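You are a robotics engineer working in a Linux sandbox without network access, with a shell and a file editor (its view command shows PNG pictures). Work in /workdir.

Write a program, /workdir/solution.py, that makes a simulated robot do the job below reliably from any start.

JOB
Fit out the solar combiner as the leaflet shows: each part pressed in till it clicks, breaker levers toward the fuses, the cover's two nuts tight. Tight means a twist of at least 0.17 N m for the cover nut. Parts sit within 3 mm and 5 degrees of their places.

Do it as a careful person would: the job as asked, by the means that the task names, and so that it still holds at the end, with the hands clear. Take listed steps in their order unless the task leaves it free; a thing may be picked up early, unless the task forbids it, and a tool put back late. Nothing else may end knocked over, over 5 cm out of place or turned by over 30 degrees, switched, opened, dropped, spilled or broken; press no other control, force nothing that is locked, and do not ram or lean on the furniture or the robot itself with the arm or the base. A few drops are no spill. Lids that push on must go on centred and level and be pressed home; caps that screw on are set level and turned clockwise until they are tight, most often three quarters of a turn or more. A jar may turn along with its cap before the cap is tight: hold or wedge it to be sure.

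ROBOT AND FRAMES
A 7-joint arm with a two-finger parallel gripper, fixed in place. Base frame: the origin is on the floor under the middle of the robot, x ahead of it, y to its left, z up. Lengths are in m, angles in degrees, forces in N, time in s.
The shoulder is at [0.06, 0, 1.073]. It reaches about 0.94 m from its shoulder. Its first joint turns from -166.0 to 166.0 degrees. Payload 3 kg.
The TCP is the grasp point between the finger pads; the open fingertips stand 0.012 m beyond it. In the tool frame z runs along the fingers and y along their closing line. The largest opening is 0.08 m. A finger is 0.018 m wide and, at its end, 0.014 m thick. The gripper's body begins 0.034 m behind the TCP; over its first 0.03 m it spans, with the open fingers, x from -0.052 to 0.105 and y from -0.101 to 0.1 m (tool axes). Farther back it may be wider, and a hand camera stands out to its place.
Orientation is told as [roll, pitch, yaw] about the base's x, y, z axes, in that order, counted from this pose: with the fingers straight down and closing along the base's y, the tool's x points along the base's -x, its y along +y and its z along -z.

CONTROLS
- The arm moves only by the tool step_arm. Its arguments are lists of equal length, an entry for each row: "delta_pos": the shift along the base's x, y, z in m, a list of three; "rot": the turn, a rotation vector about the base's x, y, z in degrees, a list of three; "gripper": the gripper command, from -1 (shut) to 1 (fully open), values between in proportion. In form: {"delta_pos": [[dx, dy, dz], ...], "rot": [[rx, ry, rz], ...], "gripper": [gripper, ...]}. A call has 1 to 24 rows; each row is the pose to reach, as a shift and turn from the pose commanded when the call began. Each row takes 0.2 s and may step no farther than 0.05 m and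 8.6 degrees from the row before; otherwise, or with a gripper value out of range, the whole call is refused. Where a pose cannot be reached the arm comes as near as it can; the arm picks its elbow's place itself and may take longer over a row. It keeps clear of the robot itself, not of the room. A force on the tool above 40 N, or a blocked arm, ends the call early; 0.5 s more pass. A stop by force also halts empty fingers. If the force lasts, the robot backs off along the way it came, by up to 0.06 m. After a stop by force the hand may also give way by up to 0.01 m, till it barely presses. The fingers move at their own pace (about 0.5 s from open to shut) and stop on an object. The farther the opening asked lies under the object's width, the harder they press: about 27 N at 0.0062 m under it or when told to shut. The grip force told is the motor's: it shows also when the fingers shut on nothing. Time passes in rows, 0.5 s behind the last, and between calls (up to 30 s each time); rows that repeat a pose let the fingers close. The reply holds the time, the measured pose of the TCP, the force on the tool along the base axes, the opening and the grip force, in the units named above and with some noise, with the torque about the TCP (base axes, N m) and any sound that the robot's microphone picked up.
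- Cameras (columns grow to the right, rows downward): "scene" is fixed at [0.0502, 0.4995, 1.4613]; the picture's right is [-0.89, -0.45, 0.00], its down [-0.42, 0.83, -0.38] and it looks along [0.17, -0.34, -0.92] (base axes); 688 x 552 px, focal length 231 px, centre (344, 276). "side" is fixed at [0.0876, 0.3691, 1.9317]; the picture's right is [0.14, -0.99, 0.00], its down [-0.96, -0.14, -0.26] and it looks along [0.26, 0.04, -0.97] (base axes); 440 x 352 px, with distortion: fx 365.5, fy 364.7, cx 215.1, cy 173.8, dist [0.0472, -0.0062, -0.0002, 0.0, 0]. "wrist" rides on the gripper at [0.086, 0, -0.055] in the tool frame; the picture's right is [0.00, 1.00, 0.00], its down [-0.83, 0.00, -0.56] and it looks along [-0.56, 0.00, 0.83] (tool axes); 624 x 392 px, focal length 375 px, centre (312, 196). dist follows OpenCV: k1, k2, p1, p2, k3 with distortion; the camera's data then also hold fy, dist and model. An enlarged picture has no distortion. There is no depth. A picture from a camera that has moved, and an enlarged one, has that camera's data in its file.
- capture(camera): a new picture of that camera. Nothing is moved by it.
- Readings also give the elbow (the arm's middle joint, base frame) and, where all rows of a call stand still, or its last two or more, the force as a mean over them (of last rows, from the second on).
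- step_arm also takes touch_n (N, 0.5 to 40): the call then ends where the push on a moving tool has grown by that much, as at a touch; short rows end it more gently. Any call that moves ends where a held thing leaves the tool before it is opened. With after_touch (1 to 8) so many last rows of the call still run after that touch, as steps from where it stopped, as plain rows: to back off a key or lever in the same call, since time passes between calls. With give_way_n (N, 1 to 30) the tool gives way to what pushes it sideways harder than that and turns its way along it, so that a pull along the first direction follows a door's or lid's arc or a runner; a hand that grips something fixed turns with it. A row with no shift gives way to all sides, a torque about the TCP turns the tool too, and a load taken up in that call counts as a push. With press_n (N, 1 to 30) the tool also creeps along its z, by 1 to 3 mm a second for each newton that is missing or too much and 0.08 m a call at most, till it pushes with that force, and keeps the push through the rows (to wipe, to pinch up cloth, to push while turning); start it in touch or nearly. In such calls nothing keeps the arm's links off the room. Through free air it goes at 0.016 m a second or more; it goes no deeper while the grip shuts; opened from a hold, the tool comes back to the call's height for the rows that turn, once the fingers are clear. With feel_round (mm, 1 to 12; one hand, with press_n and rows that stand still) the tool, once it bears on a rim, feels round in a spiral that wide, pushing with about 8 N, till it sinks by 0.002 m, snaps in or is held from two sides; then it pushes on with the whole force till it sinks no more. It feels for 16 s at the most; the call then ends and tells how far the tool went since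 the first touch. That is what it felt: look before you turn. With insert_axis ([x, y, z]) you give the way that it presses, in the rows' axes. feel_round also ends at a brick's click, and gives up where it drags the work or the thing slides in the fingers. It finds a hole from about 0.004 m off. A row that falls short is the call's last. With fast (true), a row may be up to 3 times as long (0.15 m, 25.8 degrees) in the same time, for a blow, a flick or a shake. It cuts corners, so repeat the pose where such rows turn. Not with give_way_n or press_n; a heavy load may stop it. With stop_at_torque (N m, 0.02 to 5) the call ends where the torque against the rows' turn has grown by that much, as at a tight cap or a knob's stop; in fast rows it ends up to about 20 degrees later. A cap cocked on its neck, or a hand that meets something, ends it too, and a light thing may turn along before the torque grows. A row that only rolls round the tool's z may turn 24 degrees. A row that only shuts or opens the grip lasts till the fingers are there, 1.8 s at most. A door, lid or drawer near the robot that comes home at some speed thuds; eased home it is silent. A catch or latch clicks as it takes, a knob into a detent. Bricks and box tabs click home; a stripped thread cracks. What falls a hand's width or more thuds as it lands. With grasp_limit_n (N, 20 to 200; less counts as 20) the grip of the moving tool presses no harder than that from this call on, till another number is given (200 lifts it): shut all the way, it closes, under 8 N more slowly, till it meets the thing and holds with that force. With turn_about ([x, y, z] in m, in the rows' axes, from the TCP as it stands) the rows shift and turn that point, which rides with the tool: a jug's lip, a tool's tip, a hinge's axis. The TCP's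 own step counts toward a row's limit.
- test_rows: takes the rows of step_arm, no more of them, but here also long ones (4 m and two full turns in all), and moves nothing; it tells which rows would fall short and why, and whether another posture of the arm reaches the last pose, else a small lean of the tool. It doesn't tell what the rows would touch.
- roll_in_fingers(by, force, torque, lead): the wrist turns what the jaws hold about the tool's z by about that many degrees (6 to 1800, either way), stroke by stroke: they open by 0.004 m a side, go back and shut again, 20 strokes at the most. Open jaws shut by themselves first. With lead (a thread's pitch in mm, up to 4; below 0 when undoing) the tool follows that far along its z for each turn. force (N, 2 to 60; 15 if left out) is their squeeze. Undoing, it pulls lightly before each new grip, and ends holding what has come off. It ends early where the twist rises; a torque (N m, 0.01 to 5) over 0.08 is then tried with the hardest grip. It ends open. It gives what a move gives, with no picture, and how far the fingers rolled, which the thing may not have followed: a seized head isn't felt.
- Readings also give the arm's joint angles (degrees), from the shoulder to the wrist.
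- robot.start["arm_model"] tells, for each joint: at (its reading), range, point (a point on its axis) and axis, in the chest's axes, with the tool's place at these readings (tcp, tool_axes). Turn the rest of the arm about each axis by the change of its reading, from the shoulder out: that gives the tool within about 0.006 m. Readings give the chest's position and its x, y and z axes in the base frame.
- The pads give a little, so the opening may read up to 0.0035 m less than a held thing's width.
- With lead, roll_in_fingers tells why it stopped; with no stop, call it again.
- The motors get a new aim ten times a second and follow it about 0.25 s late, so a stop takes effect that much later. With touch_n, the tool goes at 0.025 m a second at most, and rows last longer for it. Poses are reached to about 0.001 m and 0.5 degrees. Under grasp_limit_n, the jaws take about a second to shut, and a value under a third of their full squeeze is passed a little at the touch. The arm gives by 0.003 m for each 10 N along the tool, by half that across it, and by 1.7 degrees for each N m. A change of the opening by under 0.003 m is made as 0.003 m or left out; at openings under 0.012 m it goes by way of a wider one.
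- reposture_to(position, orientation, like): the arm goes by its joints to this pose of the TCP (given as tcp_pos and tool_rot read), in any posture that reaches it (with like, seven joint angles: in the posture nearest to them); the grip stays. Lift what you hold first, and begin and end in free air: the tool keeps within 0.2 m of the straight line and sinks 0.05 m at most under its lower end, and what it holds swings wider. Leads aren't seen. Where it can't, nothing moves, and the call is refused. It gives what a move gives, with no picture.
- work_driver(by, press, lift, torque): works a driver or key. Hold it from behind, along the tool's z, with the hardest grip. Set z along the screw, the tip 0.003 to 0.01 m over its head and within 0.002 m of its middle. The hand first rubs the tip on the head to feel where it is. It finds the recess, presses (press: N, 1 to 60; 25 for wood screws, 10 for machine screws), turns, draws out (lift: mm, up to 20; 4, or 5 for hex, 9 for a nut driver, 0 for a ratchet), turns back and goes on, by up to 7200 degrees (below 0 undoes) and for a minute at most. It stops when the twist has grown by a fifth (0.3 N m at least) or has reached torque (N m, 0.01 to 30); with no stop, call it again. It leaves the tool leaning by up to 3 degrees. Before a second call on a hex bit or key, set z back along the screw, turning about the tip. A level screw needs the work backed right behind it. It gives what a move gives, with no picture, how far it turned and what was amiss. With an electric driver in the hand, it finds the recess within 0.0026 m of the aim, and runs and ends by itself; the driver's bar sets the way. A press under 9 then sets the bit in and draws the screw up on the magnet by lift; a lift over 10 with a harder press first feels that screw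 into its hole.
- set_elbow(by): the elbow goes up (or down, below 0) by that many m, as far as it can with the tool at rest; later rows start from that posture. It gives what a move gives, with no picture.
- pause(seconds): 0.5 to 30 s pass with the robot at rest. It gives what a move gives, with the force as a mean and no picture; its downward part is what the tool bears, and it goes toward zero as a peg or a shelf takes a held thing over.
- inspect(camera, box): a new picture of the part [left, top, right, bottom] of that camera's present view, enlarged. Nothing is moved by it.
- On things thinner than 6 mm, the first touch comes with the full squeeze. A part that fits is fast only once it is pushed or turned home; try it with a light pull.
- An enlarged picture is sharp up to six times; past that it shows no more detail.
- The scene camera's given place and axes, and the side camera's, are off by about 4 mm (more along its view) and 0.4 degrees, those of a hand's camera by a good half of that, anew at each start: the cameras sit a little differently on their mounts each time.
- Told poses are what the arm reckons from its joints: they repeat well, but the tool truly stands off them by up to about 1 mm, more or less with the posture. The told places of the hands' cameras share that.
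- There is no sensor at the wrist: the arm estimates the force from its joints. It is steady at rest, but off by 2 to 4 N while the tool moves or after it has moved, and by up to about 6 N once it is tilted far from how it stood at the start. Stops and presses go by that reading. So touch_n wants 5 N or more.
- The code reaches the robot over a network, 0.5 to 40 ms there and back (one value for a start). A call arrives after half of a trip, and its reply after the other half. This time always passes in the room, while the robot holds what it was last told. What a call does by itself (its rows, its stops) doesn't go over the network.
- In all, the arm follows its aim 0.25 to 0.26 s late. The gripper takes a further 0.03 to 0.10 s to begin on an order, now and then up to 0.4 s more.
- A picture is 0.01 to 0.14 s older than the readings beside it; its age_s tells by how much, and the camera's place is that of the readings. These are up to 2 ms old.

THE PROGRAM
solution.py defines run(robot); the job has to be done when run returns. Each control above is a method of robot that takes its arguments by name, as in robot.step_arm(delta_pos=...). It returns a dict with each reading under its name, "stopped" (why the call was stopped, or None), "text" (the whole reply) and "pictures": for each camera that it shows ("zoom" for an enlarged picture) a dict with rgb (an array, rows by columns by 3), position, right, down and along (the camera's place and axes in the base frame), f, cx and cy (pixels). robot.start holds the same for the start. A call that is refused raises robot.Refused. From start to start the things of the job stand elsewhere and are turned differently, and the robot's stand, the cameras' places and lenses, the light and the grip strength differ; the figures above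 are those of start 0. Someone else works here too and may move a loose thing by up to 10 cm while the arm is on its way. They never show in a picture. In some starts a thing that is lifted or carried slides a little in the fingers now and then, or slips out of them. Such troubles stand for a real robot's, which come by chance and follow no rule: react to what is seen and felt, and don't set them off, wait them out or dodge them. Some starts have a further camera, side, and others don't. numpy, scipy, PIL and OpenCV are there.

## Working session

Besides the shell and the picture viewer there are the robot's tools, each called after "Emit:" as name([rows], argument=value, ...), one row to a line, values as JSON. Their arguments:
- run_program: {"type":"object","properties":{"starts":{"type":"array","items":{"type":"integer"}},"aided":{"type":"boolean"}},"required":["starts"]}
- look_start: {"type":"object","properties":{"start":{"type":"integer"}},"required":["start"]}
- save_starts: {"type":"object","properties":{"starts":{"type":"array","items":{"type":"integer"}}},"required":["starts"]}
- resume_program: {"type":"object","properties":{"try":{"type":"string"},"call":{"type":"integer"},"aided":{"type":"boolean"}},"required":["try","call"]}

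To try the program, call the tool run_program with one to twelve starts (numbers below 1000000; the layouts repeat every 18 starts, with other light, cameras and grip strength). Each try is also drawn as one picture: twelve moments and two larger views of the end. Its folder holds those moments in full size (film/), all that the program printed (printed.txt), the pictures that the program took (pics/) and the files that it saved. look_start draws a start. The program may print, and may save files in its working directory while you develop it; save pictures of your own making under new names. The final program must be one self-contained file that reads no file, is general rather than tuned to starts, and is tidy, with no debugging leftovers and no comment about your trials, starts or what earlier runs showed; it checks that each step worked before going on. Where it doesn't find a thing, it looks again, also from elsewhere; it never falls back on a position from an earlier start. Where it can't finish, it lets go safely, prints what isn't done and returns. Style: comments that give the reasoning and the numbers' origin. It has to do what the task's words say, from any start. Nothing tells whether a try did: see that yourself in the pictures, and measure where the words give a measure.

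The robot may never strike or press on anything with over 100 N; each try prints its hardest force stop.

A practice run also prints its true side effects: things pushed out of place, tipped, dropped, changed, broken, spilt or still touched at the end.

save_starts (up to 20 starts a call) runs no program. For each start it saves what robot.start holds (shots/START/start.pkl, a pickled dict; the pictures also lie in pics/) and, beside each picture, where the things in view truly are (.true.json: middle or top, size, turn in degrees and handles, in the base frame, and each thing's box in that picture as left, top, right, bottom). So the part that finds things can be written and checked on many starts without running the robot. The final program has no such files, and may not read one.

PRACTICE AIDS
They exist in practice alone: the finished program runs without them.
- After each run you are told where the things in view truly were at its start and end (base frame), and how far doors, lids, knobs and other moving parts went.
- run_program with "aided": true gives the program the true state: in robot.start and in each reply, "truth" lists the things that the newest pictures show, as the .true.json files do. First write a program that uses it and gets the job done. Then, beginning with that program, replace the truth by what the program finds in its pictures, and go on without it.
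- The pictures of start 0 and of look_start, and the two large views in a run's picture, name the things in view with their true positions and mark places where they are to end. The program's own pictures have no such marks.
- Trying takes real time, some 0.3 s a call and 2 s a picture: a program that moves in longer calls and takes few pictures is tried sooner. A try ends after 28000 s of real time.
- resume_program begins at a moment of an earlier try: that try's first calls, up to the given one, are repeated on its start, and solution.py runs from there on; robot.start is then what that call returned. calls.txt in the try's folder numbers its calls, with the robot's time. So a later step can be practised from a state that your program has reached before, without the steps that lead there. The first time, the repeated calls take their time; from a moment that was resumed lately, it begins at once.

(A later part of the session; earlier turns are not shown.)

```bash
cd /workdir && ls && wc -l src/*.py && cat build.sh final.sh
```

```text
ba.py
ba2.py
ba3.py
boxes0.pkl
build.sh
cal.pkl
ds.py
dv.py
ed1.py
ed2.py
ed3.py
ed4.py
ed5.py
ed6.py
ed7.py
ed8.py
ed9.py
final.sh
found0.pkl
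found17.pkl
fv.py
fw.py
lib.py
mont.py
o.prof
o1.txt
o2.txt
pics
pv.py
q12.pkl
runs
rv.py
samples016.pkl
shots
sn.py
solution.py
src
src_0640
start0
sub.py
t1.py
t10.py
t11.py
t12.py
t13.py
t14.py
t15.py
t16.py
t17.py
t18.py
t19.py
t2.py
t20.py
t21.py
t22.py
t23.py
t24.py
t25.py
t26.py
t27.py
t28.py
t29.py
t3.py
t30.py
t31.py
t32.py
t33.py
t34.py
t35.py
t36.py
t4.py
t5.py
t6.py
t7.py
t8.py
t9.py
tq.sh
tr.sh
truth.py
ts.sh
tune.py
tune2.py
v
x9.pkl
    97 src/a_head.py
    81 src/b_kin.py
   131 src/c_shape.py
   200 src/d_models.py
    13 src/e1.py
    26 src/e2.py
    18 src/e3.py
    13 src/e4.py
    47 src/e5.py
    13 src/e6.py
    37 src/e7.py
   234 src/e_vision.py
   126 src/f_fit.py
   163 src/g_arm.py
   227 src/h_bench.py
   393 src/i_plan.py
   607 src/j_job.py
    19 src/k_run.py
    47 src/x_base.py
    44 src/x_dev.py
  2536 total
#!/bin/sh
# lib.py: library only (offline use); solution.py: library + extra files given
cd /workdir
cat src/[a-w]_*.py > lib.py
cat src/[a-w]_*.py "$@" > solution.py
python3 -c "import ast;ast.parse(open('solution.py').read())"
#!/bin/sh
# the self-contained program, without development lines
cd /workdir
cat src/[a-w]_*.py | grep -v '# dev$' > solution.py
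python3 -c "import ast;ast.parse(open('solution.py').read())"
python3 -m pyflakes solution.py 2>/dev/null; wc -l solution.py; awk 'length>125' solution.py | wc -l
```

```bash
cd /workdir && cat src/a_head.py src/j_job.py
```

```text
"""Fits out the solar combiner in the leaflet's order.

Surge plugs (red, green, red), breakers, comb bar, fuses (blue, yellow, yellow,
blue), fuse guard, clear cover, cover nuts.

Everything is located by fitting edge models to the hand camera's pictures. Just
before a part goes in, part and box are measured in one picture, so the errors of
the camera and of the arm cancel and a slide in the fingers is allowed for.

Poses are 4 x 4 matrices. Lengths are in m (shapes are given in mm), angles in degrees.
"""
import functools
import itertools
import re

import cv2
import numpy as np
from scipy.spatial import ConvexHull
from scipy.spatial.transform import Rotation

MM = 0.001
UP = np.array([0.0, 0.0, 1.0])
TABLE_Z = 0.740  # height of the bench top


class Trouble(Exception):
    """A step did not work out; the message says what was seen or felt."""


# ---------------------------------------------------------------- poses

def pose(position=(0, 0, 0), axes=np.eye(3)):
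    out = np.eye(4)
    out[:3, :3], out[:3, 3] = axes, position
    return out


def shift(x=0.0, y=0.0, z=0.0):
    return pose((x, y, z))


def turn(axis, degrees):
    i, j = {'x': (1, 2), 'y': (2, 0), 'z': (0, 1)}[axis]
    out, c, s = np.eye(4), np.cos(np.radians(degrees)), np.sin(np.radians(degrees))
    out[i, i], out[i, j], out[j, i], out[j, j] = c, -s, s, c
    return out


def twist(v):
    """Pose from a shift (m) and a rotation vector (rad)."""
    return pose(v[:3], Rotation.from_rotvec(v[3:6]).as_matrix())


def inverse(p):
    return pose(-p[:3, :3].T @ p[:3, 3], p[:3, :3].T)


def apply(p, points):
    return np.asarray(points, float) @ p[:3, :3].T + p[:3, 3]


def heading(v):
    return float(np.degrees(np.arctan2(v[1], v[0])))


def wrap(degrees, period=360.0):
    return (degrees + period / 2) % period - period / 2


def turn_between(a, b):
    """Rotation vector (degrees, base axes) that takes pose a to pose b."""
    return Rotation.from_matrix(b[:3, :3] @ a[:3, :3].T).as_rotvec(degrees=True)


def apart(a, b):
    """Distance and angle between two poses."""
    return float(np.linalg.norm(a[:3, 3] - b[:3, 3])), float(np.linalg.norm(turn_between(a, b)))


def raised(p, by):
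    return shift(z=by) @ p


def at_height(p, z):
    return raised(p, z - p[2, 3])


FINGERS_DOWN = turn('y', 180)


def tool_pose(position, yaw, lean=0.0):
    """Fingers down. A lean above 0 lifts the camera's side, about the closing line."""
    return pose(position) @ turn('z', yaw) @ turn('y', lean) @ FINGERS_DOWN


def tool_yaw(p):
    return heading(p[:3, 1]) - 90


# ---------------------------------------------------------------- looking

def hidden_from(eye, points, blockers):
    """The share of these points that something hides."""
    hidden = [shape.hides(apply(inverse(at), points), apply(inverse(at), eye)) for shape, at in blockers]
    return np.any(hidden, axis=0).mean()


def end_on(thing, eye, blockers):
    """Rates a viewpoint by how well it shows one of a plug's ends."""
    sight = eye - thing.middle
    squarely = sight @ thing.at[:3, 2] / np.linalg.norm(sight)
    end = apply(thing.at, np.array([(x, y, 54 * (squarely > 0)) for x in both(8) for y in both(21)]) * MM)
    return 6 * min(0.6, abs(squarely)) * (hidden_from(eye, end, blockers) == 0)


def find_top(thing, picture, blockers, least=0.2):
    """Tells a plug's top by its white print, and turns its pose over if need be. Returns whether an end showed.

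    least: the cosine of the most slanting view of an end that will do.
    """
    at, shape = thing.at, thing.kind.shape
    over = pose(shape.middle) @ turn('y', 180) @ pose(-shape.middle)
    if (picture.eye - thing.middle) @ at[:3, 2] < 0:
        at = at @ over
    sight = picture.eye - apply(at, (0, 0, shape.high[2]))
    if sight @ at[:3, 2] < least * np.linalg.norm(sight):
        return False
    at, _ = fit(shape, at, [picture], reach=1.5, blockers=blockers)
    points = apply(at, np.array(list(itertools.product(np.linspace(-6, 6, 9), np.linspace(-19, 19, 40), [54]))) * MM)
    if picture.unblocked(points, blockers).mean() < 0.97:
        return False
    rgb = picture.sample(picture.project(points), picture.rgb / picture.grey)
    whiteness = (rgb.min(1) + 4) / (rgb.max(1) + 4)
    print_, ground = np.percentile(whiteness, (92, 15))
    spread = (print_ - ground) / (1.03 - ground)  # glare pales the ground; over 0.7 on the print, under 0.3 on a bare end
    keep('top', thing.kind, at, at)  # dev
    say('top', round(float(spread), 2), np.percentile(whiteness, (15, 50, 92)).round(2))  # dev
    thing.at, thing.top_known = at if spread > 0.5 else at @ over, True
    return True


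class Scout:
    """Takes the hand camera round, and keeps the bench's state up to date."""

    def __init__(self, arm):
        self.arm, self.bench, self.planner = arm, None, None
        self.eyes = []  # where it has lately looked from; a second look is to show something new

    def go(self, goal, load=None, via=None):
        arm = self.arm
        if abs(arm.joints[2]) > 90 and not load:
            self.unwind()
        arm.follow(self.planner.path(arm.pose, goal, arm.opening, load, via))
        arm.raise_elbow()

    def unwind(self):
        """Close to the body the upper arm may roll over, which leaves the first joint near its end.

        Rolling it back swings the hand by up to 0.2 m, so that is done high up and away from the leaflet.
        """
        arm, bearing = self.arm, self.arm.chain.bearing(self.bench.box)
        home = shift(*arm.chain.shoulder[:2]) @ turn('z', bearing) @ tool_pose((0.45, 0, TABLE_Z + 0.38), 45)
        say('UNWIND', arm.joints.round().tolist())  # dev
        try:
            arm.follow(self.planner.path(arm.pose, home, arm.opening))
        except Trouble:
            if arm.pose[2, 3] < TABLE_Z + 0.2:
                raise
        arm.reposture(home)

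    def begin(self, start):
        """Finds the box, calibrates the hand camera on it, and surveys the bench."""
        match, box = max((spot_box(Picture(data)) for data in start['pictures'].values()), key=lambda found: found[0])
        if match < BOX_MATCH:
            box = self.sweep_for_box()
        self.bench = Bench(box)
        self.planner = Planner(self.arm.chain, self.bench)
        marks = apply(box, [(x, y, FLOOR * MM) for x in both(0.075) for y in (-0.065, 0.058)])
        close = []
        for swing in (270, 180, 90):
            self.go(Arm.viewpoint(marks.mean(0), heading(box[:, 0]) + swing, 0.27, 12))
            close.append(self.arm.picture(marks, 0.012))
        wide = self.survey()
        self.bench.box, self.arm.mount = calibrate(box, close + wide)
        self.bench.leaflet = spot_leaflet(wide, self.bench.box)[1]
        self.bench.update(wide)
        self.take_stock()

    def take_stock(self):
        """Looks round the box if parts are missing, since it may have hidden them."""
        for x, y in ((0, 0.14), (0.17, 0), (-0.17, 0), (0, -0.14)):
            if any(self.bench.lacking(kind) > 0 for kind in KINDS.values()):
                self.glance(apply(self.bench.box, (x, y, 0)))

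    def sweep_for_box(self):
        """Swings the hand round at the height at which it starts, looking outward."""
        arm = self.arm
        for bearing in (0, 40, 80, -40, -80):
            view = shift(*arm.chain.shoulder[:2]) @ turn('z', bearing) @ tool_pose((0.42, 0, arm.pose[2, 3]), 180, 5)
            arm.follow(arm.chain.arc(arm.pose, view))
            match, box = spot_box(arm.picture())
            if match > BOX_MATCH:
                return box
        raise Trouble('the box is nowhere to be seen')

    def survey(self, aside=0.0):
        """Pictures of the whole bench, in two rows of three; `aside` shifts them along it."""
        pictures, yaw = [], heading(self.bench.box[:, 0]) + 90
        self.arm.opening = OPEN
        for x, y in ((0.34, -0.06), (0, -0.06), (-0.34, -0.06), (-0.34, 0.12), (0, 0.12), (0.34, 0.12)):
            target = apply(self.bench.box, (min(x + aside, 0.36), y, 0))
            views = (Arm.viewpoint(target, yaw, 0.47, lean) for lean in range(25, -20, -5))
            view = next((view for view in views if self.arm.chain.solve(view) is not None), None)
            if view is not None:
                self.go(view)
                pictures.append(self.arm.picture())
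        return pictures

    def look(self, target, distance, thing=None):
        """A picture of a place, past whatever may hide it; None if no viewpoint is within reach."""
        blockers = self.bench.near(pose(target), self.bench.blockers(thing))
        around = target + np.array(list(itertools.product(both(0.02), both(0.02), [0.005])))

        def prefer(eye):
            stale = sum(ramp(np.linalg.norm(eye - other), 0.15, 0) for other in self.eyes)
            bonus = end_on(thing, eye, blockers) if thing and not thing.top_known else 0.0
            return bonus - 2 * hidden_from(eye, around, blockers) - 2 * stale

        view = self.planner.viewpoint(target, distance, prefer)
        if view is None:
            return None
        self.arm.opening = OPEN
        self.go(view)
        picture = self.arm.picture()
        self.eyes.append(picture.eye)
        return picture

    def glance(self, place):
        picture = self.look(place, 0.33)
        if picture:
            self.bench.update([picture])

    def examine(self, thing):
        """Measures a thing from close by. Returns it as it is now known, or None if it is not there."""
        kind, confirmed = thing.kind, False
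        for _ in range(3):
            picture = self.look(thing.middle, max(0.27, 2.2 * kind.bulk.radius), thing)
            if picture is None:
                break
            self.bench.update([picture])
            there = [t for t in self.bench.things if t.kind is kind and np.linalg.norm(t.middle - thing.middle) < 0.035]
            say('examined', kind.name, [(round(t.score, 2), miss(kind, t.at)) for t in there])  # dev
            if not there:
                return None
            thing = max(there, key=lambda t: t.score)
            thing.view, confirmed = picture, thing.score > CONFIRMED
            keep('look', kind, thing.at, thing.at)  # dev
            if confirmed and (thing.top_known or find_top(
                    thing, self.arm.picture(apply(thing.at, kind.shape.corners)), self.bench.blockers(thing))):
                break
        if confirmed:
            return thing
        thing.score, thing.trusted = min(thing.score, LIKELY), False
        return None

    def find_fallen(self, kind, place):
        """Looks from three sides for a part that may lie in any way on anything. Returns where it is, or None."""
        bench, target = self.bench, np.r_[place[:2], TABLE_Z + 0.03]
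        others = [t.middle for t in bench.things if t.kind is kind and t.score > CONFIRMED]
        self.eyes.clear()
        pictures = list(filter(None, [self.look(target, 0.30) for _ in range(3)]))
        self.eyes.clear()
        if not pictures:
            return None
        bench.update(pictures)
        for thing in bench.things:
            if thing.kind is kind and thing.score > CLEAR and all(np.linalg.norm(thing.middle - at) > 0.01 for at in others):
                return thing.middle
        # On its seat it does not stand out, since the marks there have its colour.
        seats = [apply(raised(bench.box @ step.seats[0], 6 * MM), kind.glint_at) for step in STEPS if step.kind is kind]
        spots = bench.blobs(kind, pictures, place) + [s for s in seats if np.linalg.norm((s - place)[:2]) < 0.06]
        thing = bench.hunt(kind, pictures, spots)
        say('HUNT', kind.name, thing and (round(thing.score, 2), brief(inverse(bench.box) @ thing.at), miss(kind, thing.at)))  # dev
        rivals = [t for t in bench.things if thing and not t.sure and gap(kind.bulk, thing.at, t.kind.bulk, t.at) < 0]
        if thing is None or thing.score < max([CONFIRMED] + [t.score for t in rivals]):
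            return None
        thing.propped = True
        bench.things = [t for t in bench.things if t not in rivals] + [thing]
        return thing.middle

    def candidates(self, kind, near=None):
        """Yields the loose parts of a kind, each freshly measured. near: where one was last put or lost."""
        def urgency(thing):
            recent = near is not None and np.linalg.norm(thing.middle - near) < 0.12
            return thing.score + recent + 2 * self.bench.in_box(thing.middle)

        done = []
        for aside in (None, -0.12, 0.1):
            if aside is not None:
                self.bench.update(self.survey(aside))
                done = []
            while True:
                things = [t for t in self.bench.things if t.kind is kind
                          and all(np.linalg.norm(t.middle - place) > 0.02 for place in done)]
                if not things:
                    break
                thing = max(things, key=urgency)
                done.append(thing.middle)
                thing = self.examine(thing)
                if thing:
                    done.append(thing.middle)
                    yield thing
            if any(t.kind is kind and t.score > CONFIRMED for t in self.bench.things):
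                return


# ---------------------------------------------------------------- handling

# How far (mm and degrees, along and about the tool's axes) a part may be from where it was gripped.
GRIPPED = (0.5, 0.4, 0.5, 1.0, 2.5, 1.0)
SLID = (3.0, 0.4, 3.0, 1.0, 8.0, 1.0)  # the pads still fix three of the six
ASKEW = (3.0, 1.5, 3.0, 6.0, 8.0, 6.0)
GOOD_FIT = 0.62  # a part that sits as thought has 0.7 to 0.9 of its edges borne out
BOX_DRIFT = (1.0, 1.0, 0.7, 0.1, 0.1, 0.3)  # the box seems to shift as the arm's error changes with its posture
FIRM = 26  # N; with the overshoot of a stop this stays under the arm's own limit of 40
OVERTRAVEL = 0.012  # the arm gives 3 mm for each 10 N, so a firm push is aimed this far past the seat
NUT_TORQUES = (0.32, 0.24)  # N m; 0.17 is asked and the arm's estimate is rough; a weak grip may slip at the first
NUT_PITCH = 1.0  # mm, as on any 6 mm stud
NUT_WRIST = -120  # the last joint's angle from which it has room for strokes of half a turn


class Job:
    def __init__(self, robot):
        self.robot, self.arm = robot, Arm(robot)
        self.scout = Scout(self.arm)
        self.held = self.grasp = None
        self.place = None  # where the part in work was last put down or lost
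        self.lost = None  # a part that is out of the fingers and has yet to be found again

    @property
    def bench(self):
        return self.scout.bench

    @property
    def planner(self):
        return self.scout.planner

    def held_at(self):
        return self.arm.pose @ self.grasp.grip

    def carry(self, goal, via=None):
        tool = self.grasp.tool
        self.scout.go(tool(goal), (self.held.kind.bulk, self.grasp.grip), via if via is None else tool(via))

    def measure_grip(self, picture):
< truncated lines 356-413 >
...ng, grasp, True
        lifted = raised(arm.pose, 5 * MM)
        arm.follow([lifted] + arm.line(lifted, lifted @ pose(0.02 * grasp.way), 0.01))
        if self.measure_grip(arm.picture()) < 0.3:
            arm.move(tool, 0.005, touch_n=6)
            self.let_go()
            raise Trouble(f'the {kind.name} does not sit in the fingers as it should')

    def let_go(self):
        """Opens as far as there is room, and leaves upward."""
        arm, thing = self.arm, self.held
        thing.at = self.held_at()
        rated = self.planner.putting(self.grasp, thing.at, self.planner.obstacles(thing))
        self.held = None
        arm.set_opening(rated[1] if rated else arm.width + 6 * MM)
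        arm.rise(0.06)
        return thing

    def set_down(self, goal, planned=True):
        """Puts the held part on the bench; at `goal` if the hand can still do that."""
        arm, kind, grasp = self.arm, self.held.kind, self.grasp
        doubt = 0.0  # how far off the part may be after a slide, since depth shows poorly
        for _ in range(3):
            if not planned or grasp.slid and not self.planner.putting(grasp, raised(goal, 3 * MM), self.planner.obstacles()):
                goal = self.planner.lay_down(kind, grasp, goal)
                say('LAYDOWN', round(lean_of(grasp.tool(goal))), brief(goal))  # dev
            doubt = 0.012 if grasp.slid or not planned else doubt
            planned, grasp.slid = True, False
            self.carry(raised(goal, 0.02 + doubt))
            if self.measure_grip(arm.picture()) < GOOD_FIT:
                doubt = 0.012
            if not grasp.slid:
                break
        arm.move(grasp.tool(raised(goal, 8 * MM + doubt)), 0.01)
        arm.move(grasp.tool(raised(goal, -5 * MM - doubt)), 0.002, touch_n=6)
        thing = self.let_go()
        thing.at, thing.placed, thing.propped, thing.view = kind.levelled(goal, TABLE_Z), True, False, None
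        if doubt or apart(thing.at, goal)[1] > 8 or not thing.top_known:  # if it may have tipped over, look at it again
            thing.score, thing.top_known = LIKELY, 'plug' not in kind.name
        self.bench.things.append(thing)
        self.place = thing.middle

    def check_slide(self, step, seat):
        """A part that has slid may no longer go in from this grasp."""
        goal = raised(self.bench.box @ seat, step.short)
        if self.grasp.slid and (abs(lean_of(self.grasp.tool(goal))) > step.lean + 2
                                or not self.planner.putting(self.grasp, goal, self.planner.obstacles())):
            raise Trouble(f'the {step.kind.name} has slid too far in the fingers')

    def aim(self, step, seat, above):
        """Measures part and box in one picture and brings the part to just `above` its entry. Returns the seat's pose."""
        arm, bench = self.arm, self.bench
        picture = arm.picture()
        self.measure_grip(picture)
        self.check_slide(step, seat)
        blockers = [(self.held.kind.bulk, self.held_at())] + [(t.kind.bulk, t.at) for t in bench.fitted]
        box, quality = fit(BOX, bench.box, [picture], BOX_DRIFT, 2.0, bench.box[:3, :3], blockers)
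        keep('box', None, bench.box, box)  # dev
        say('box', round(quality, 2), brief(inverse(bench.box) @ box))  # dev
        goal = (box if quality > 0.5 else bench.box) @ seat
        arm.settle(self.grasp.tool(raised(goal, step.entry + above)))
        return goal

    def lower(self, step, seat):
        """Brings the held part into its place, and has it click there if it can be pushed that far from this grasp."""
        arm, clicks = self.arm, step.kind.top and not step.short
        for last in (False, False, True):
            self.aim(step, seat, 5 * MM)
            goal = self.aim(step, seat, 3 * MM)

            def is_in(lenient):
                return arm.clicked or (lenient or not clicks) and self.held_at()[2, 3] - goal[2, 3] < step.inside

            arm.clicked = False
            arm.move(self.grasp.tool(raised(goal, step.short or -OVERTRAVEL)), 0.002, touch_n=step.push)
            say('down', brief(inverse(goal) @ self.held_at()), arm.clicked)  # dev
            if not is_in(False):  # a small circling finds the opening, and frees a part that is held by friction
                arm.follow([arm.pose] * 5, press_n=FIRM + 4 if clicks else 10, feel_round=2.5, insert_axis=[0, 0, -1])
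                say('FELT', brief(inverse(goal) @ self.held_at()), arm.clicked)  # dev
            if is_in(last or self.held_at()[2, 3] < goal[2, 3] + MM):
                return
            arm.rise(step.entry + 0.015)
        raise Trouble(f'the {step.kind.name} does not go into its place')

    def push_home(self, thing):
        """Pushes a part down with the shut fingers."""
        arm, goal = self.arm, thing.at
        point, line = thing.kind.top
        obstacles = self.planner.obstacles(thing)
        tools = [tool_across(apply(goal, point), side * goal[:3, :3] @ line) @ shift(z=-FINGERTIP) for side in both(1)]
        tool = min(tools, key=lambda tool: (self.planner.rate([tool], 0, (1,), obstacles) or [9])[0])
        arm.opening = 0.0
        self.scout.go(raised(tool, 0.03))
        arm.settle(raised(tool, 0.015))
        arm.move(raised(tool, -OVERTRAVEL), 0.002, touch_n=FIRM + 4)
        height = arm.pose[2, 3] - tool[2, 3]  # dev
        arm.move(raised(tool, 0.05), 0.015)
        say('PUSHED', round(height / MM, 1), arm.clicked)  # dev

    def tighten(self):
        """Runs the held nut down its stud, and twists it tight."""
        arm = self.arm
        arm.holding = False

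        def twist_met(by, force, torque):
            reply = arm.note(self.robot.roll_in_fingers(by=by, force=force, torque=torque, lead=NUT_PITCH))
            if arm.width < self.grasp.width / 2:
                raise Trouble('the nut has come off its stud')
            arm.set_opening(self.grasp.width + 11 * MM)
            # The strokes may leave the last joint at its end, and the next ones would then wring the whole arm.
            back = NUT_WRIST - arm.joints[6]
            arm.follow([arm.pose @ turn('z', angle) for angle in np.linspace(0, back, 2 + int(abs(back) / 8))[1:]])
            arm.raise_elbow()
            return 'torque asked' in (reply['stopped'] or '')

        for count in range(6):  # 800 degrees fit into the minute that a call may last; the stud takes six turns
            # A light grip may slip on a tight nut unnoticed, so the hardest grip has the last word.
            if (twist_met(800, 15, NUT_TORQUES[1]) or count > 1) and any(twist_met(90, 60, t) for t in NUT_TORQUES):
                return
        raise Trouble('the nut does not get tight')

    def insert(self, step, planned):
        bench = self.bench

        def wrist_off(seat):
            joints = self.arm.chain.solve(self.grasp.tool(bench.box @ seat))
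            return np.inf if joints is None else abs(joints[6] - NUT_WRIST)

        seat = min(step.seats, key=wrist_off if step.kind.round else lambda seat: apart(bench.box @ seat, planned)[1])
        self.check_slide(step, seat)
        above, via = raised(seat, step.entry + 0.025), None
        if step.kind.name.endswith('fuse') and apart(self.held_at(), bench.box @ seat)[0] > 0.12:
            via = bench.box @ shift(y=-0.088) @ above  # in from the front: the bays beside the clips are too narrow to fish in
        self.carry(bench.box @ above, via)
        self.lower(step, seat)
        if step.kind.round:
            self.tighten()
        bench.fitted.append(self.held)
        thing = self.held
        try:
            self.let_go()
        finally:
            thing.at = bench.box @ seat

    def secure(self, thing):
        """Makes sure that a part which has a catch has clicked. If it will not, it counts as loose again."""
        for _ in range(2):
            if thing.kind.top and not self.arm.clicked:
                self.push_home(thing)
        self.arm.picture()  # dev
        keep('left', thing.kind, thing.at, thing.at)  # dev
        say('left', miss(thing.kind, thing.at))  # dev
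        if thing.kind.top and not self.arm.clicked:
            self.lost = self.bench.fitted.pop()
            raise Trouble(f'the {thing.kind.name} does not click')

    # ---- the order of work

    def handle(self, thing, step, avoiding=None):
        """Makes one move with a part. Returns whether it is now fitted, or None if it cannot be moved."""
        if not thing.top_known:  # it first has to come out into the open
            avoiding = avoiding or []
        move = self.planner.next_move(thing, step, avoiding)
        if move is None:
            say('NOPLAN', thing.kind.name)  # dev
            snap(thing, step)  # dev
            return None
        grasp, goal, seated = move
        say('move', thing.kind.name, round(lean_of(grasp.tool(thing.at))), round(lean_of(grasp.tool(goal))), round(grasp.width / MM), seated, 'from', (apply(inverse(self.bench.box), thing.middle) / MM).round().tolist())  # dev
        self.pick(thing, grasp)
        if seated:
            self.insert(step, goal)
        else:
            self.set_down(goal)
        self.scout.eyes.clear()
        return seated

    def put_aside(self, thing, steps):
        """Moves a part to where it can still be taken when its turn comes. Returns whether it did."""
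        turn_at = [step.kind for step in steps].index(thing.kind)
        coming = [(step.kind.bulk, self.bench.box @ step.seats[0]) for step in steps[:turn_at + 1]]
        thing = self.scout.examine(thing)
        return bool(thing) and self.handle(thing, steps[turn_at], coming) is not None

    def nudge(self, thing):
        """Pushes a thing that cannot be taken where it lies. Returns whether there was a way to."""
        arm, push = self.arm, self.planner.shove(thing)
        if push is None:
            return False
        tool, on_top, way, self.lost = push
        say('NUDGE', thing.kind.name, (apply(inverse(self.bench.box), [thing.middle, self.lost.middle]) / MM).round().tolist(), on_top, round(lean_of(tool)), round(apart(thing.at, self.lost.at)[1]))  # dev
        self.planner.barred.append(tool)
        arm.opening = 0.0
        self.scout.go(raised(tool, 0.04))
        self.bench.things.remove(thing)
        arm.move(raised(tool, -8 * MM * on_top), 0.003, touch_n=5)
        arm.move(pose(way) @ arm.pose, 0.004, touch_n=12)
        arm.move(pose(-3 * MM * way / np.linalg.norm(way) * (not on_top)) @ arm.pose)
        self.recover()
        return True

    def make_room(self, steps):
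        """Takes loose parts away from the box that lie in it, or that the next part would shut in."""
        coming = [(steps[0].kind.bulk, self.bench.box @ steps[0].seats[0])]
        later = {step.kind for step in steps[1:]}
        for thing in list(self.bench.things):
            if thing not in self.bench.things or thing.kind not in later or not self.bench.near(thing.at, coming):
                continue
            if self.bench.in_box(thing.middle):
                if thing.kind is not steps[0].kind and not self.put_aside(thing, steps) and thing.sure:
                    self.nudge(thing)
                continue
            then = self.planner.effort(thing, coming)
            if then > 2.5 and then > self.planner.effort(thing) + 1:
                say('ROOM', thing.kind.name, round(then, 1))  # dev
                self.put_aside(thing, steps)

    def advance(self, steps):
        """Fits the first of these parts, or else clears a neighbour out of its way."""
        step, stuck = steps[0], []
        self.make_room(steps)
        for thing in self.scout.candidates(step.kind, self.place):
            for _ in range(5):  # to fetch it, to turn it over in two moves, and to fit it
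                seated = self.handle(thing, step)
                if seated or not thing.sure:
                    return
                if seated is None:
                    break
            if self.bench.in_box(thing.middle) and self.nudge(thing):  # each further part would hem it in more
                return
            stuck.append(thing)
        if not stuck:
            places = ([] if self.place is None else [self.place]) + [self.bench.box[:3, 3]]
            if any(self.scout.find_fallen(step.kind, place) is not None for place in places):
                return
            raise Trouble(f'no {step.kind.name} is to be seen')
        kinds, thing = {step.kind for step in steps}, stuck[-1]
        for other in sorted(self.bench.things, key=lambda t: gap(t.kind.bulk, t.at, step.kind.bulk, thing.at))[:4]:
            if (other not in stuck and not other.placed and other.kind in kinds
                    and gap(other.kind.bulk, other.at, step.kind.bulk, thing.at) < 0.1 and self.put_aside(other, steps)):
                return
        if thing in self.bench.things and self.nudge(thing):
            return
        raise Trouble(f'the {step.kind.name} cannot be reached')

    def withdraw(self):
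        """Puts back what is still held and gets the hand clear."""
        arm = self.arm
        if self.held and arm.holding:
            arm.rise(0.02)
            self.set_down(self.held.at, planned=False)
            return
        if self.held:
            self.held.at = self.held_at()
            self.lost, self.held = self.held, None
            say('LOST at', (apply(inverse(self.bench.box), self.held_at()[:3, 3]) / MM).round().tolist())  # dev
        arm.set_opening(arm.width + 6 * MM)
        if arm.pose[2, 3] < TABLE_Z + 0.2:
            arm.rise(0.07)

    def recover(self):
        """Gets the hand clear, and looks at where the trouble was."""
        self.withdraw()
        if self.lost:
            lost, self.lost = self.lost, None
            for place in (lost.middle, (lost.middle + self.bench.box[:3, 3]) / 2):  # it is most in the way in the box
                self.place = self.scout.find_fallen(lost.kind, place)
                if self.place is not None:
                    return
            self.place = lost.middle
        elif self.place is not None:
            self.scout.glance(self.place)

    def do(self, steps):
        """Fits the first of these parts, in as many moves and tries as is reasonable."""
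        self.bench.things = [t for t in self.bench.things if self.bench.is_loose(t.kind)]
        self.place, troubles, shaken = None, [], False
        while len(troubles) < 8:
            try:
                if shaken:
                    shaken = False
                    self.recover()
                for _ in range(5):
                    if len(self.bench.fitted) + len(steps) > len(STEPS):
                        return self.secure(self.bench.fitted[-1])
                    self.advance(steps)
                raise Trouble(f'the {steps[0].kind.name} does not come to lie as needed')
            except Trouble as trouble:
                say('TROUBLE', trouble)  # dev
                troubles.append(trouble)
                shaken = True
        raise troubles[-1]
```

```bash
cd /workdir && sed -n 250,325p src/j_job.py; cat src/k_run.py src/x_dev.py src/e4.py src/e7.py
```

```text
    def held_at(self):
        return self.arm.pose @ self.grasp.grip

    def carry(self, goal, via=None):
        tool = self.grasp.tool
        self.scout.go(tool(goal), (self.held.kind.bulk, self.grasp.grip), via if via is None else tool(via))

    def measure_grip(self, picture):
        """Finds how the held part sits in the fingers. Returns the share of its edges that bear that out."""
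        tool, kind, grasp = self.arm.pose, self.held.kind, self.grasp
        at, quality = fit(kind.shape, tool @ grasp.taken, [picture], GRIPPED, 2.0, tool[:3, :3])
        first = quality  # dev
        # A slide goes downward and turns the part about the closing line. A corner that catches in a pad's groove
        # leaves it askew. Depth shows poorly in one picture, so either is believed only if it explains clearly more.
        slides = [raised(tool, -drop * MM) @ turn('y', angle) @ grasp.taken
                  for drop, angle in itertools.product((0, 4, 8, 13), (0, -12, 12, -25, 25))]
        skews = [tool @ grasp.before] + [tool @ turn(axis, a) @ grasp.taken for axis in 'xz' for a in (-20, -10, 10, 20)]
        moved = False
        for likely, others, freedom in ((slides[:1], slides[1:], SLID), ([], skews, ASKEW)):
            finds = [fit(kind.shape, start, [picture], freedom, 3.0, tool[:3, :3])
                     for start in likely + (others if quality < GOOD_FIT else [])]
            other, better = max(finds, key=lambda found: found[1], default=(at, 0))
            if better > max(quality + 0.1, GOOD_FIT + 0.08):
                at, quality, moved = other, better, True
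        at = kind.unspun(at, tool @ grasp.taken)
        keep('grip', kind, tool @ grasp.taken, at)  # dev
        say('grip', round(first, 2), round(quality, 2), 'SLID' if moved else '', brief(inverse(grasp.taken) @ inverse(tool) @ at), miss(kind, at))  # dev
        grasp.grip = inverse(tool) @ at
        if moved:
            grasp.taken, grasp.slid = grasp.grip, True
        return quality

    def pick(self, thing, grasp):
        arm, kind = self.arm, thing.kind

        def backed_off(by):
            return kind.squared(thing.at) @ inverse(grasp.before) @ pose(by * grasp.way)

        arm.opening, self.place = grasp.opening, thing.middle
        self.scout.go(backed_off(HOVER))
        picture = arm.picture()
        found = self.bench.remeasure(thing, [picture])
        keep('hover', kind, thing.at, found[0] if found else thing.at)  # dev
        say('hover', found and (round(found[1], 2), brief(inverse(thing.at) @ found[0]), miss(kind, found[0])))  # dev
        if found and thing.view and self.bench.lies_otherwise(thing, picture):
            raise Trouble(f'the {kind.name} does not lie as it seemed to')
        if found and found[1] < 0.3:
            self.bench.things.remove(thing)
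            raise Trouble(f'the {kind.name} is not where it was')
        if found:
            thing.at = found[0]
        if 'plug' in kind.name and thing.top_known:  # a second opinion, since it would go in upside down too
            top = thing.at[:3, 2]
            if find_top(thing, picture, self.bench.blockers(thing), 0.55) and thing.at[:3, 2] @ top < 0:
                raise Trouble(f'the {kind.name} is the other way up')
        tool = backed_off(0)
        if arm.move(tool, 0.005, touch_n=8) and apart(arm.pose, tool)[0] > 2.5 * MM:
            self.planner.barred.append(tool)
            raise Trouble(f'the fingers met something on the way to the {kind.name}')
        arm.set_opening(0)
        # The pads give, so the opening reads up to 3.5 mm less than the width.
        if not grasp.width - 5 * MM < arm.width < grasp.across + 2 * MM:
            self.planner.barred.append(tool)
            raise Trouble(f'the fingers missed the {kind.name}')
        self.bench.things.remove(thing)
        self.held, self.grasp, arm.holding = thing, grasp, True
        lifted = raised(arm.pose, 5 * MM)
        arm.follow([lifted] + arm.line(lifted, lifted @ pose(0.02 * grasp.way), 0.01))
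        if self.measure_grip(arm.picture()) < 0.3:
            arm.move(tool, 0.005, touch_n=6)
            self.let_go()
            raise Trouble(f'the {kind.name} does not sit in the fingers as it should')

    def let_go(self):
        """Opens as far as there is room, and leaves upward."""


def run(robot):
    job, stop = Job(robot), None
    try:
        job.scout.begin(robot.start)
        while len(job.bench.fitted) < len(STEPS):
            job.do(STEPS[len(job.bench.fitted):])
    except Trouble as trouble:
        stop = trouble
    try:
        job.withdraw()
    except Trouble as trouble:
        print(f'The hand could not be got clear: {trouble}.')
    if stop:
        left = STEPS[len(job.bench.fitted) if job.bench else 0:]
        print(f'Stopped, as {stop}. Not done: {", ".join(step.kind.name for step in left)}.')
    else:
        print('The combiner is fitted out.')


# ---- development wrapper (not in the final program)
import pickle, time
class Rec:
    def __init__(s, robot):
        s.r=robot; s.start=robot.start; s.Refused=robot.Refused; s.pics=[]; s.n=0; s.f=open('trace.txt','w'); s.truth=robot.start.get('truth'); s.last=robot.start
    def __getattr__(s,name):
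        def call(**k):
            r=getattr(s.r,name)(**k); s.n+=1
            if r.get('truth'): s.truth=r['truth']
            if r.get('pictures') and name in('capture','inspect'):
                p=dict(next(iter(r['pictures'].values()))); p['rgb']=cv2.imencode('.png',p['rgb'])[1]
                p.update(call=s.n,truth=r.get('truth'),tcp_pos=s.last['tcp_pos'],tool_rot=s.last['tool_rot'],width=s.last['width'],camera=k.get('camera'))
                s.pics.append(p); s.f.write(f'[{s.n}] {name} pic {len(s.pics)-1}\n')
            elif 'tcp_pos' in r:
                s.last=r
                o={a:b for a,b in k.items() if a not in('delta_pos','rot','gripper')}
                extra=[l for l in r['text'].split('\n') if l.split(':')[0] not in ('t','tcp_pos','tool_rot','ft_force','moment','width','grip_force','joint angles','elbow','chest position','chest axes',"joints allow a turn about the tool's z of")]
                d=(len(k['delta_pos']),np.round(np.array(k['delta_pos'][-1])*1000,1).tolist()) if 'delta_pos' in k else ''
                s.f.write(f"[{s.n}] t{r['t']} {name.replace('step_arm','')} {d} {o or ''} z{r['tcp_pos'][2]} F{r['ft_force']} M{r['moment']} w{r['width']} g{r['grip_force']} {[e for e in extra if not e.startswith('mean force')] or ''} || p{r['tcp_pos']} r{r['tool_rot']} j{np.round(r['joint angles']).astype(int).tolist()}\n")
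            else: s.f.write(f"[{s.n}] {name} {r.get('text')}\n")
            s.f.flush(); return r
        return call
    def say(s,*a): s.f.write('## '+' '.join(str(x) for x in a)+'\n'); s.f.flush()
    def save(s,**k): pickle.dump(dict(pics=s.pics,fits=FITS,snaps=SNAPS,**k),open('log.pkl','wb'))

REC=None
NM={'blue string fuse':'blue fuse','yellow string fuse':'yellow fuse','circuit breaker':'breaker','red surge plug':'red plug','green surge plug':'green plug'}
def say(*a):
    if REC: REC.say(*a)
def brief(p): return str((p[:3,3]*1000).round(1).tolist())+str(Rotation.from_matrix(p[:3,:3]).as_rotvec(degrees=True).round(1).tolist())
def miss(kind,at):
    T=[t for t in (REC.truth or []) if NM.get(t['name'],t['name'])==kind.name]
    if not T: return ''
    c=apply(at,kind.bulk.middle); t=min(T,key=lambda t:np.linalg.norm(c-t['centre']))
    return 'true-est '+str(((np.array(t['centre'])-c)@REC.job.bench.box[:3,:3]*1000).round(1).tolist())+f" z {t['centre'][2]} tilt {t.get('tilt')}"
SNAPS=[]
def snap(thing,step):
    j=REC.job; B=j.bench; row=lambda t:(t.kind.name,t.at.copy(),t.score)
    SNAPS.append(dict(thing=B.things.index(thing),step=STEPS.index(step),things=[row(t) for t in B.things],fitted=[row(t) for t in B.fitted],leaflet=B.leaflet,ground=list(j.planner.ground)))
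FITS=[]
def keep(what,kind,before,after):
    if REC: FITS.append(dict(what=what,kind=kind and kind.name,before=before,after=after,pic=len(REC.pics)-1))
import traceback
_run=run; _do=Job.do; _init=Job.__init__; T0=time.time()
def do(self,steps):
    say('=====',len(self.bench.fitted),steps[0].kind.name,round(time.time()-T0)); return _do(self,steps)
def init(self,robot): _init(self,robot); REC.job=self
Job.do=do; Job.__init__=init
def run(robot):
    global REC
    REC=robot=Rec(robot)
    try: _run(robot)
    except Exception as e:
        say('END',traceback.format_exc()); print('END',repr(e)[:150])
    robot.save(box=REC.job.bench.box,mount=REC.job.arm.mount)
import traceback
class DropJob(Job):
    rng=None; P=0.3
    def carry(self, goal, via=None):
        arm=self.arm; tool=self.grasp.tool
        rows=self.planner.path(arm.pose,tool(goal),arm.opening,(self.held.kind.bulk,self.grasp.grip),via if via is None else tool(via))
        if self.rng.random()>self.P*min(1.3,len(rows)/13) or self.count>=2: return Job.carry(self,goal,via)
        self.count+=1
        k=int(self.rng.integers(len(rows))); k0=max(0,k-8)
        if k0: arm.follow(rows[:k0])
        rr=rows[k0:k+2]; g=min(1,2*(self.grasp.width+.012)/OPEN-1); n=max(0,len(rr)-2)
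        arm.holding=False
        arm.note(self.robot.step_arm(delta_pos=[(p[:3,3]-arm.commanded[:3,3]).tolist() for p in rr+rr[-1:]],
            rot=[turn_between(arm.commanded,p).tolist() for p in rr+rr[-1:]],gripper=[-1]*n+[g]*(len(rr)+1-n)))
        arm.opening=arm.width
        say('DROP',self.held.kind.name,(apply(inverse(self.bench.box),self.held_at()[:3,3])/MM).round().tolist(),'pic',len(REC.pics))
        raise Trouble('the part slipped out of the fingers')
def run(robot):
    global REC
    REC=robot=Rec(robot); job=REC.job=DropJob(robot); t0=time.time(); k=-1; bad=[]
    job.rng=np.random.default_rng(int(robot.start['pictures']['wrist']['rgb'].sum())+SEED)
    try:
        job.scout.begin(robot.start); say('box',brief(job.bench.box),brief(job.arm.mount),[(t.kind.name,round(t.score,2)) for t in job.bench.things])
        while len(job.bench.fitted)<len(STEPS):
            k=len(job.bench.fitted); job.count=0
            say('=====',k,STEPS[k].kind.name,round(time.time()-t0))
            try: job.do(STEPS[k:])
            except Trouble as t:
                say('FAILED',k,t); bad.append(k)
                if len(bad)>2: break
                job.recover()
                if len(job.bench.fitted)==k: job.bench.fitted.append(Thing(STEPS[k].kind,shift(9,9),1))
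        print('done',bad,round(time.time()-t0))
    except Exception as e:
        say('END',traceback.format_exc()); print('END',k,repr(e)[:150])
    robot.save(box=job.bench.box,mount=job.arm.mount)
SEED=0
```

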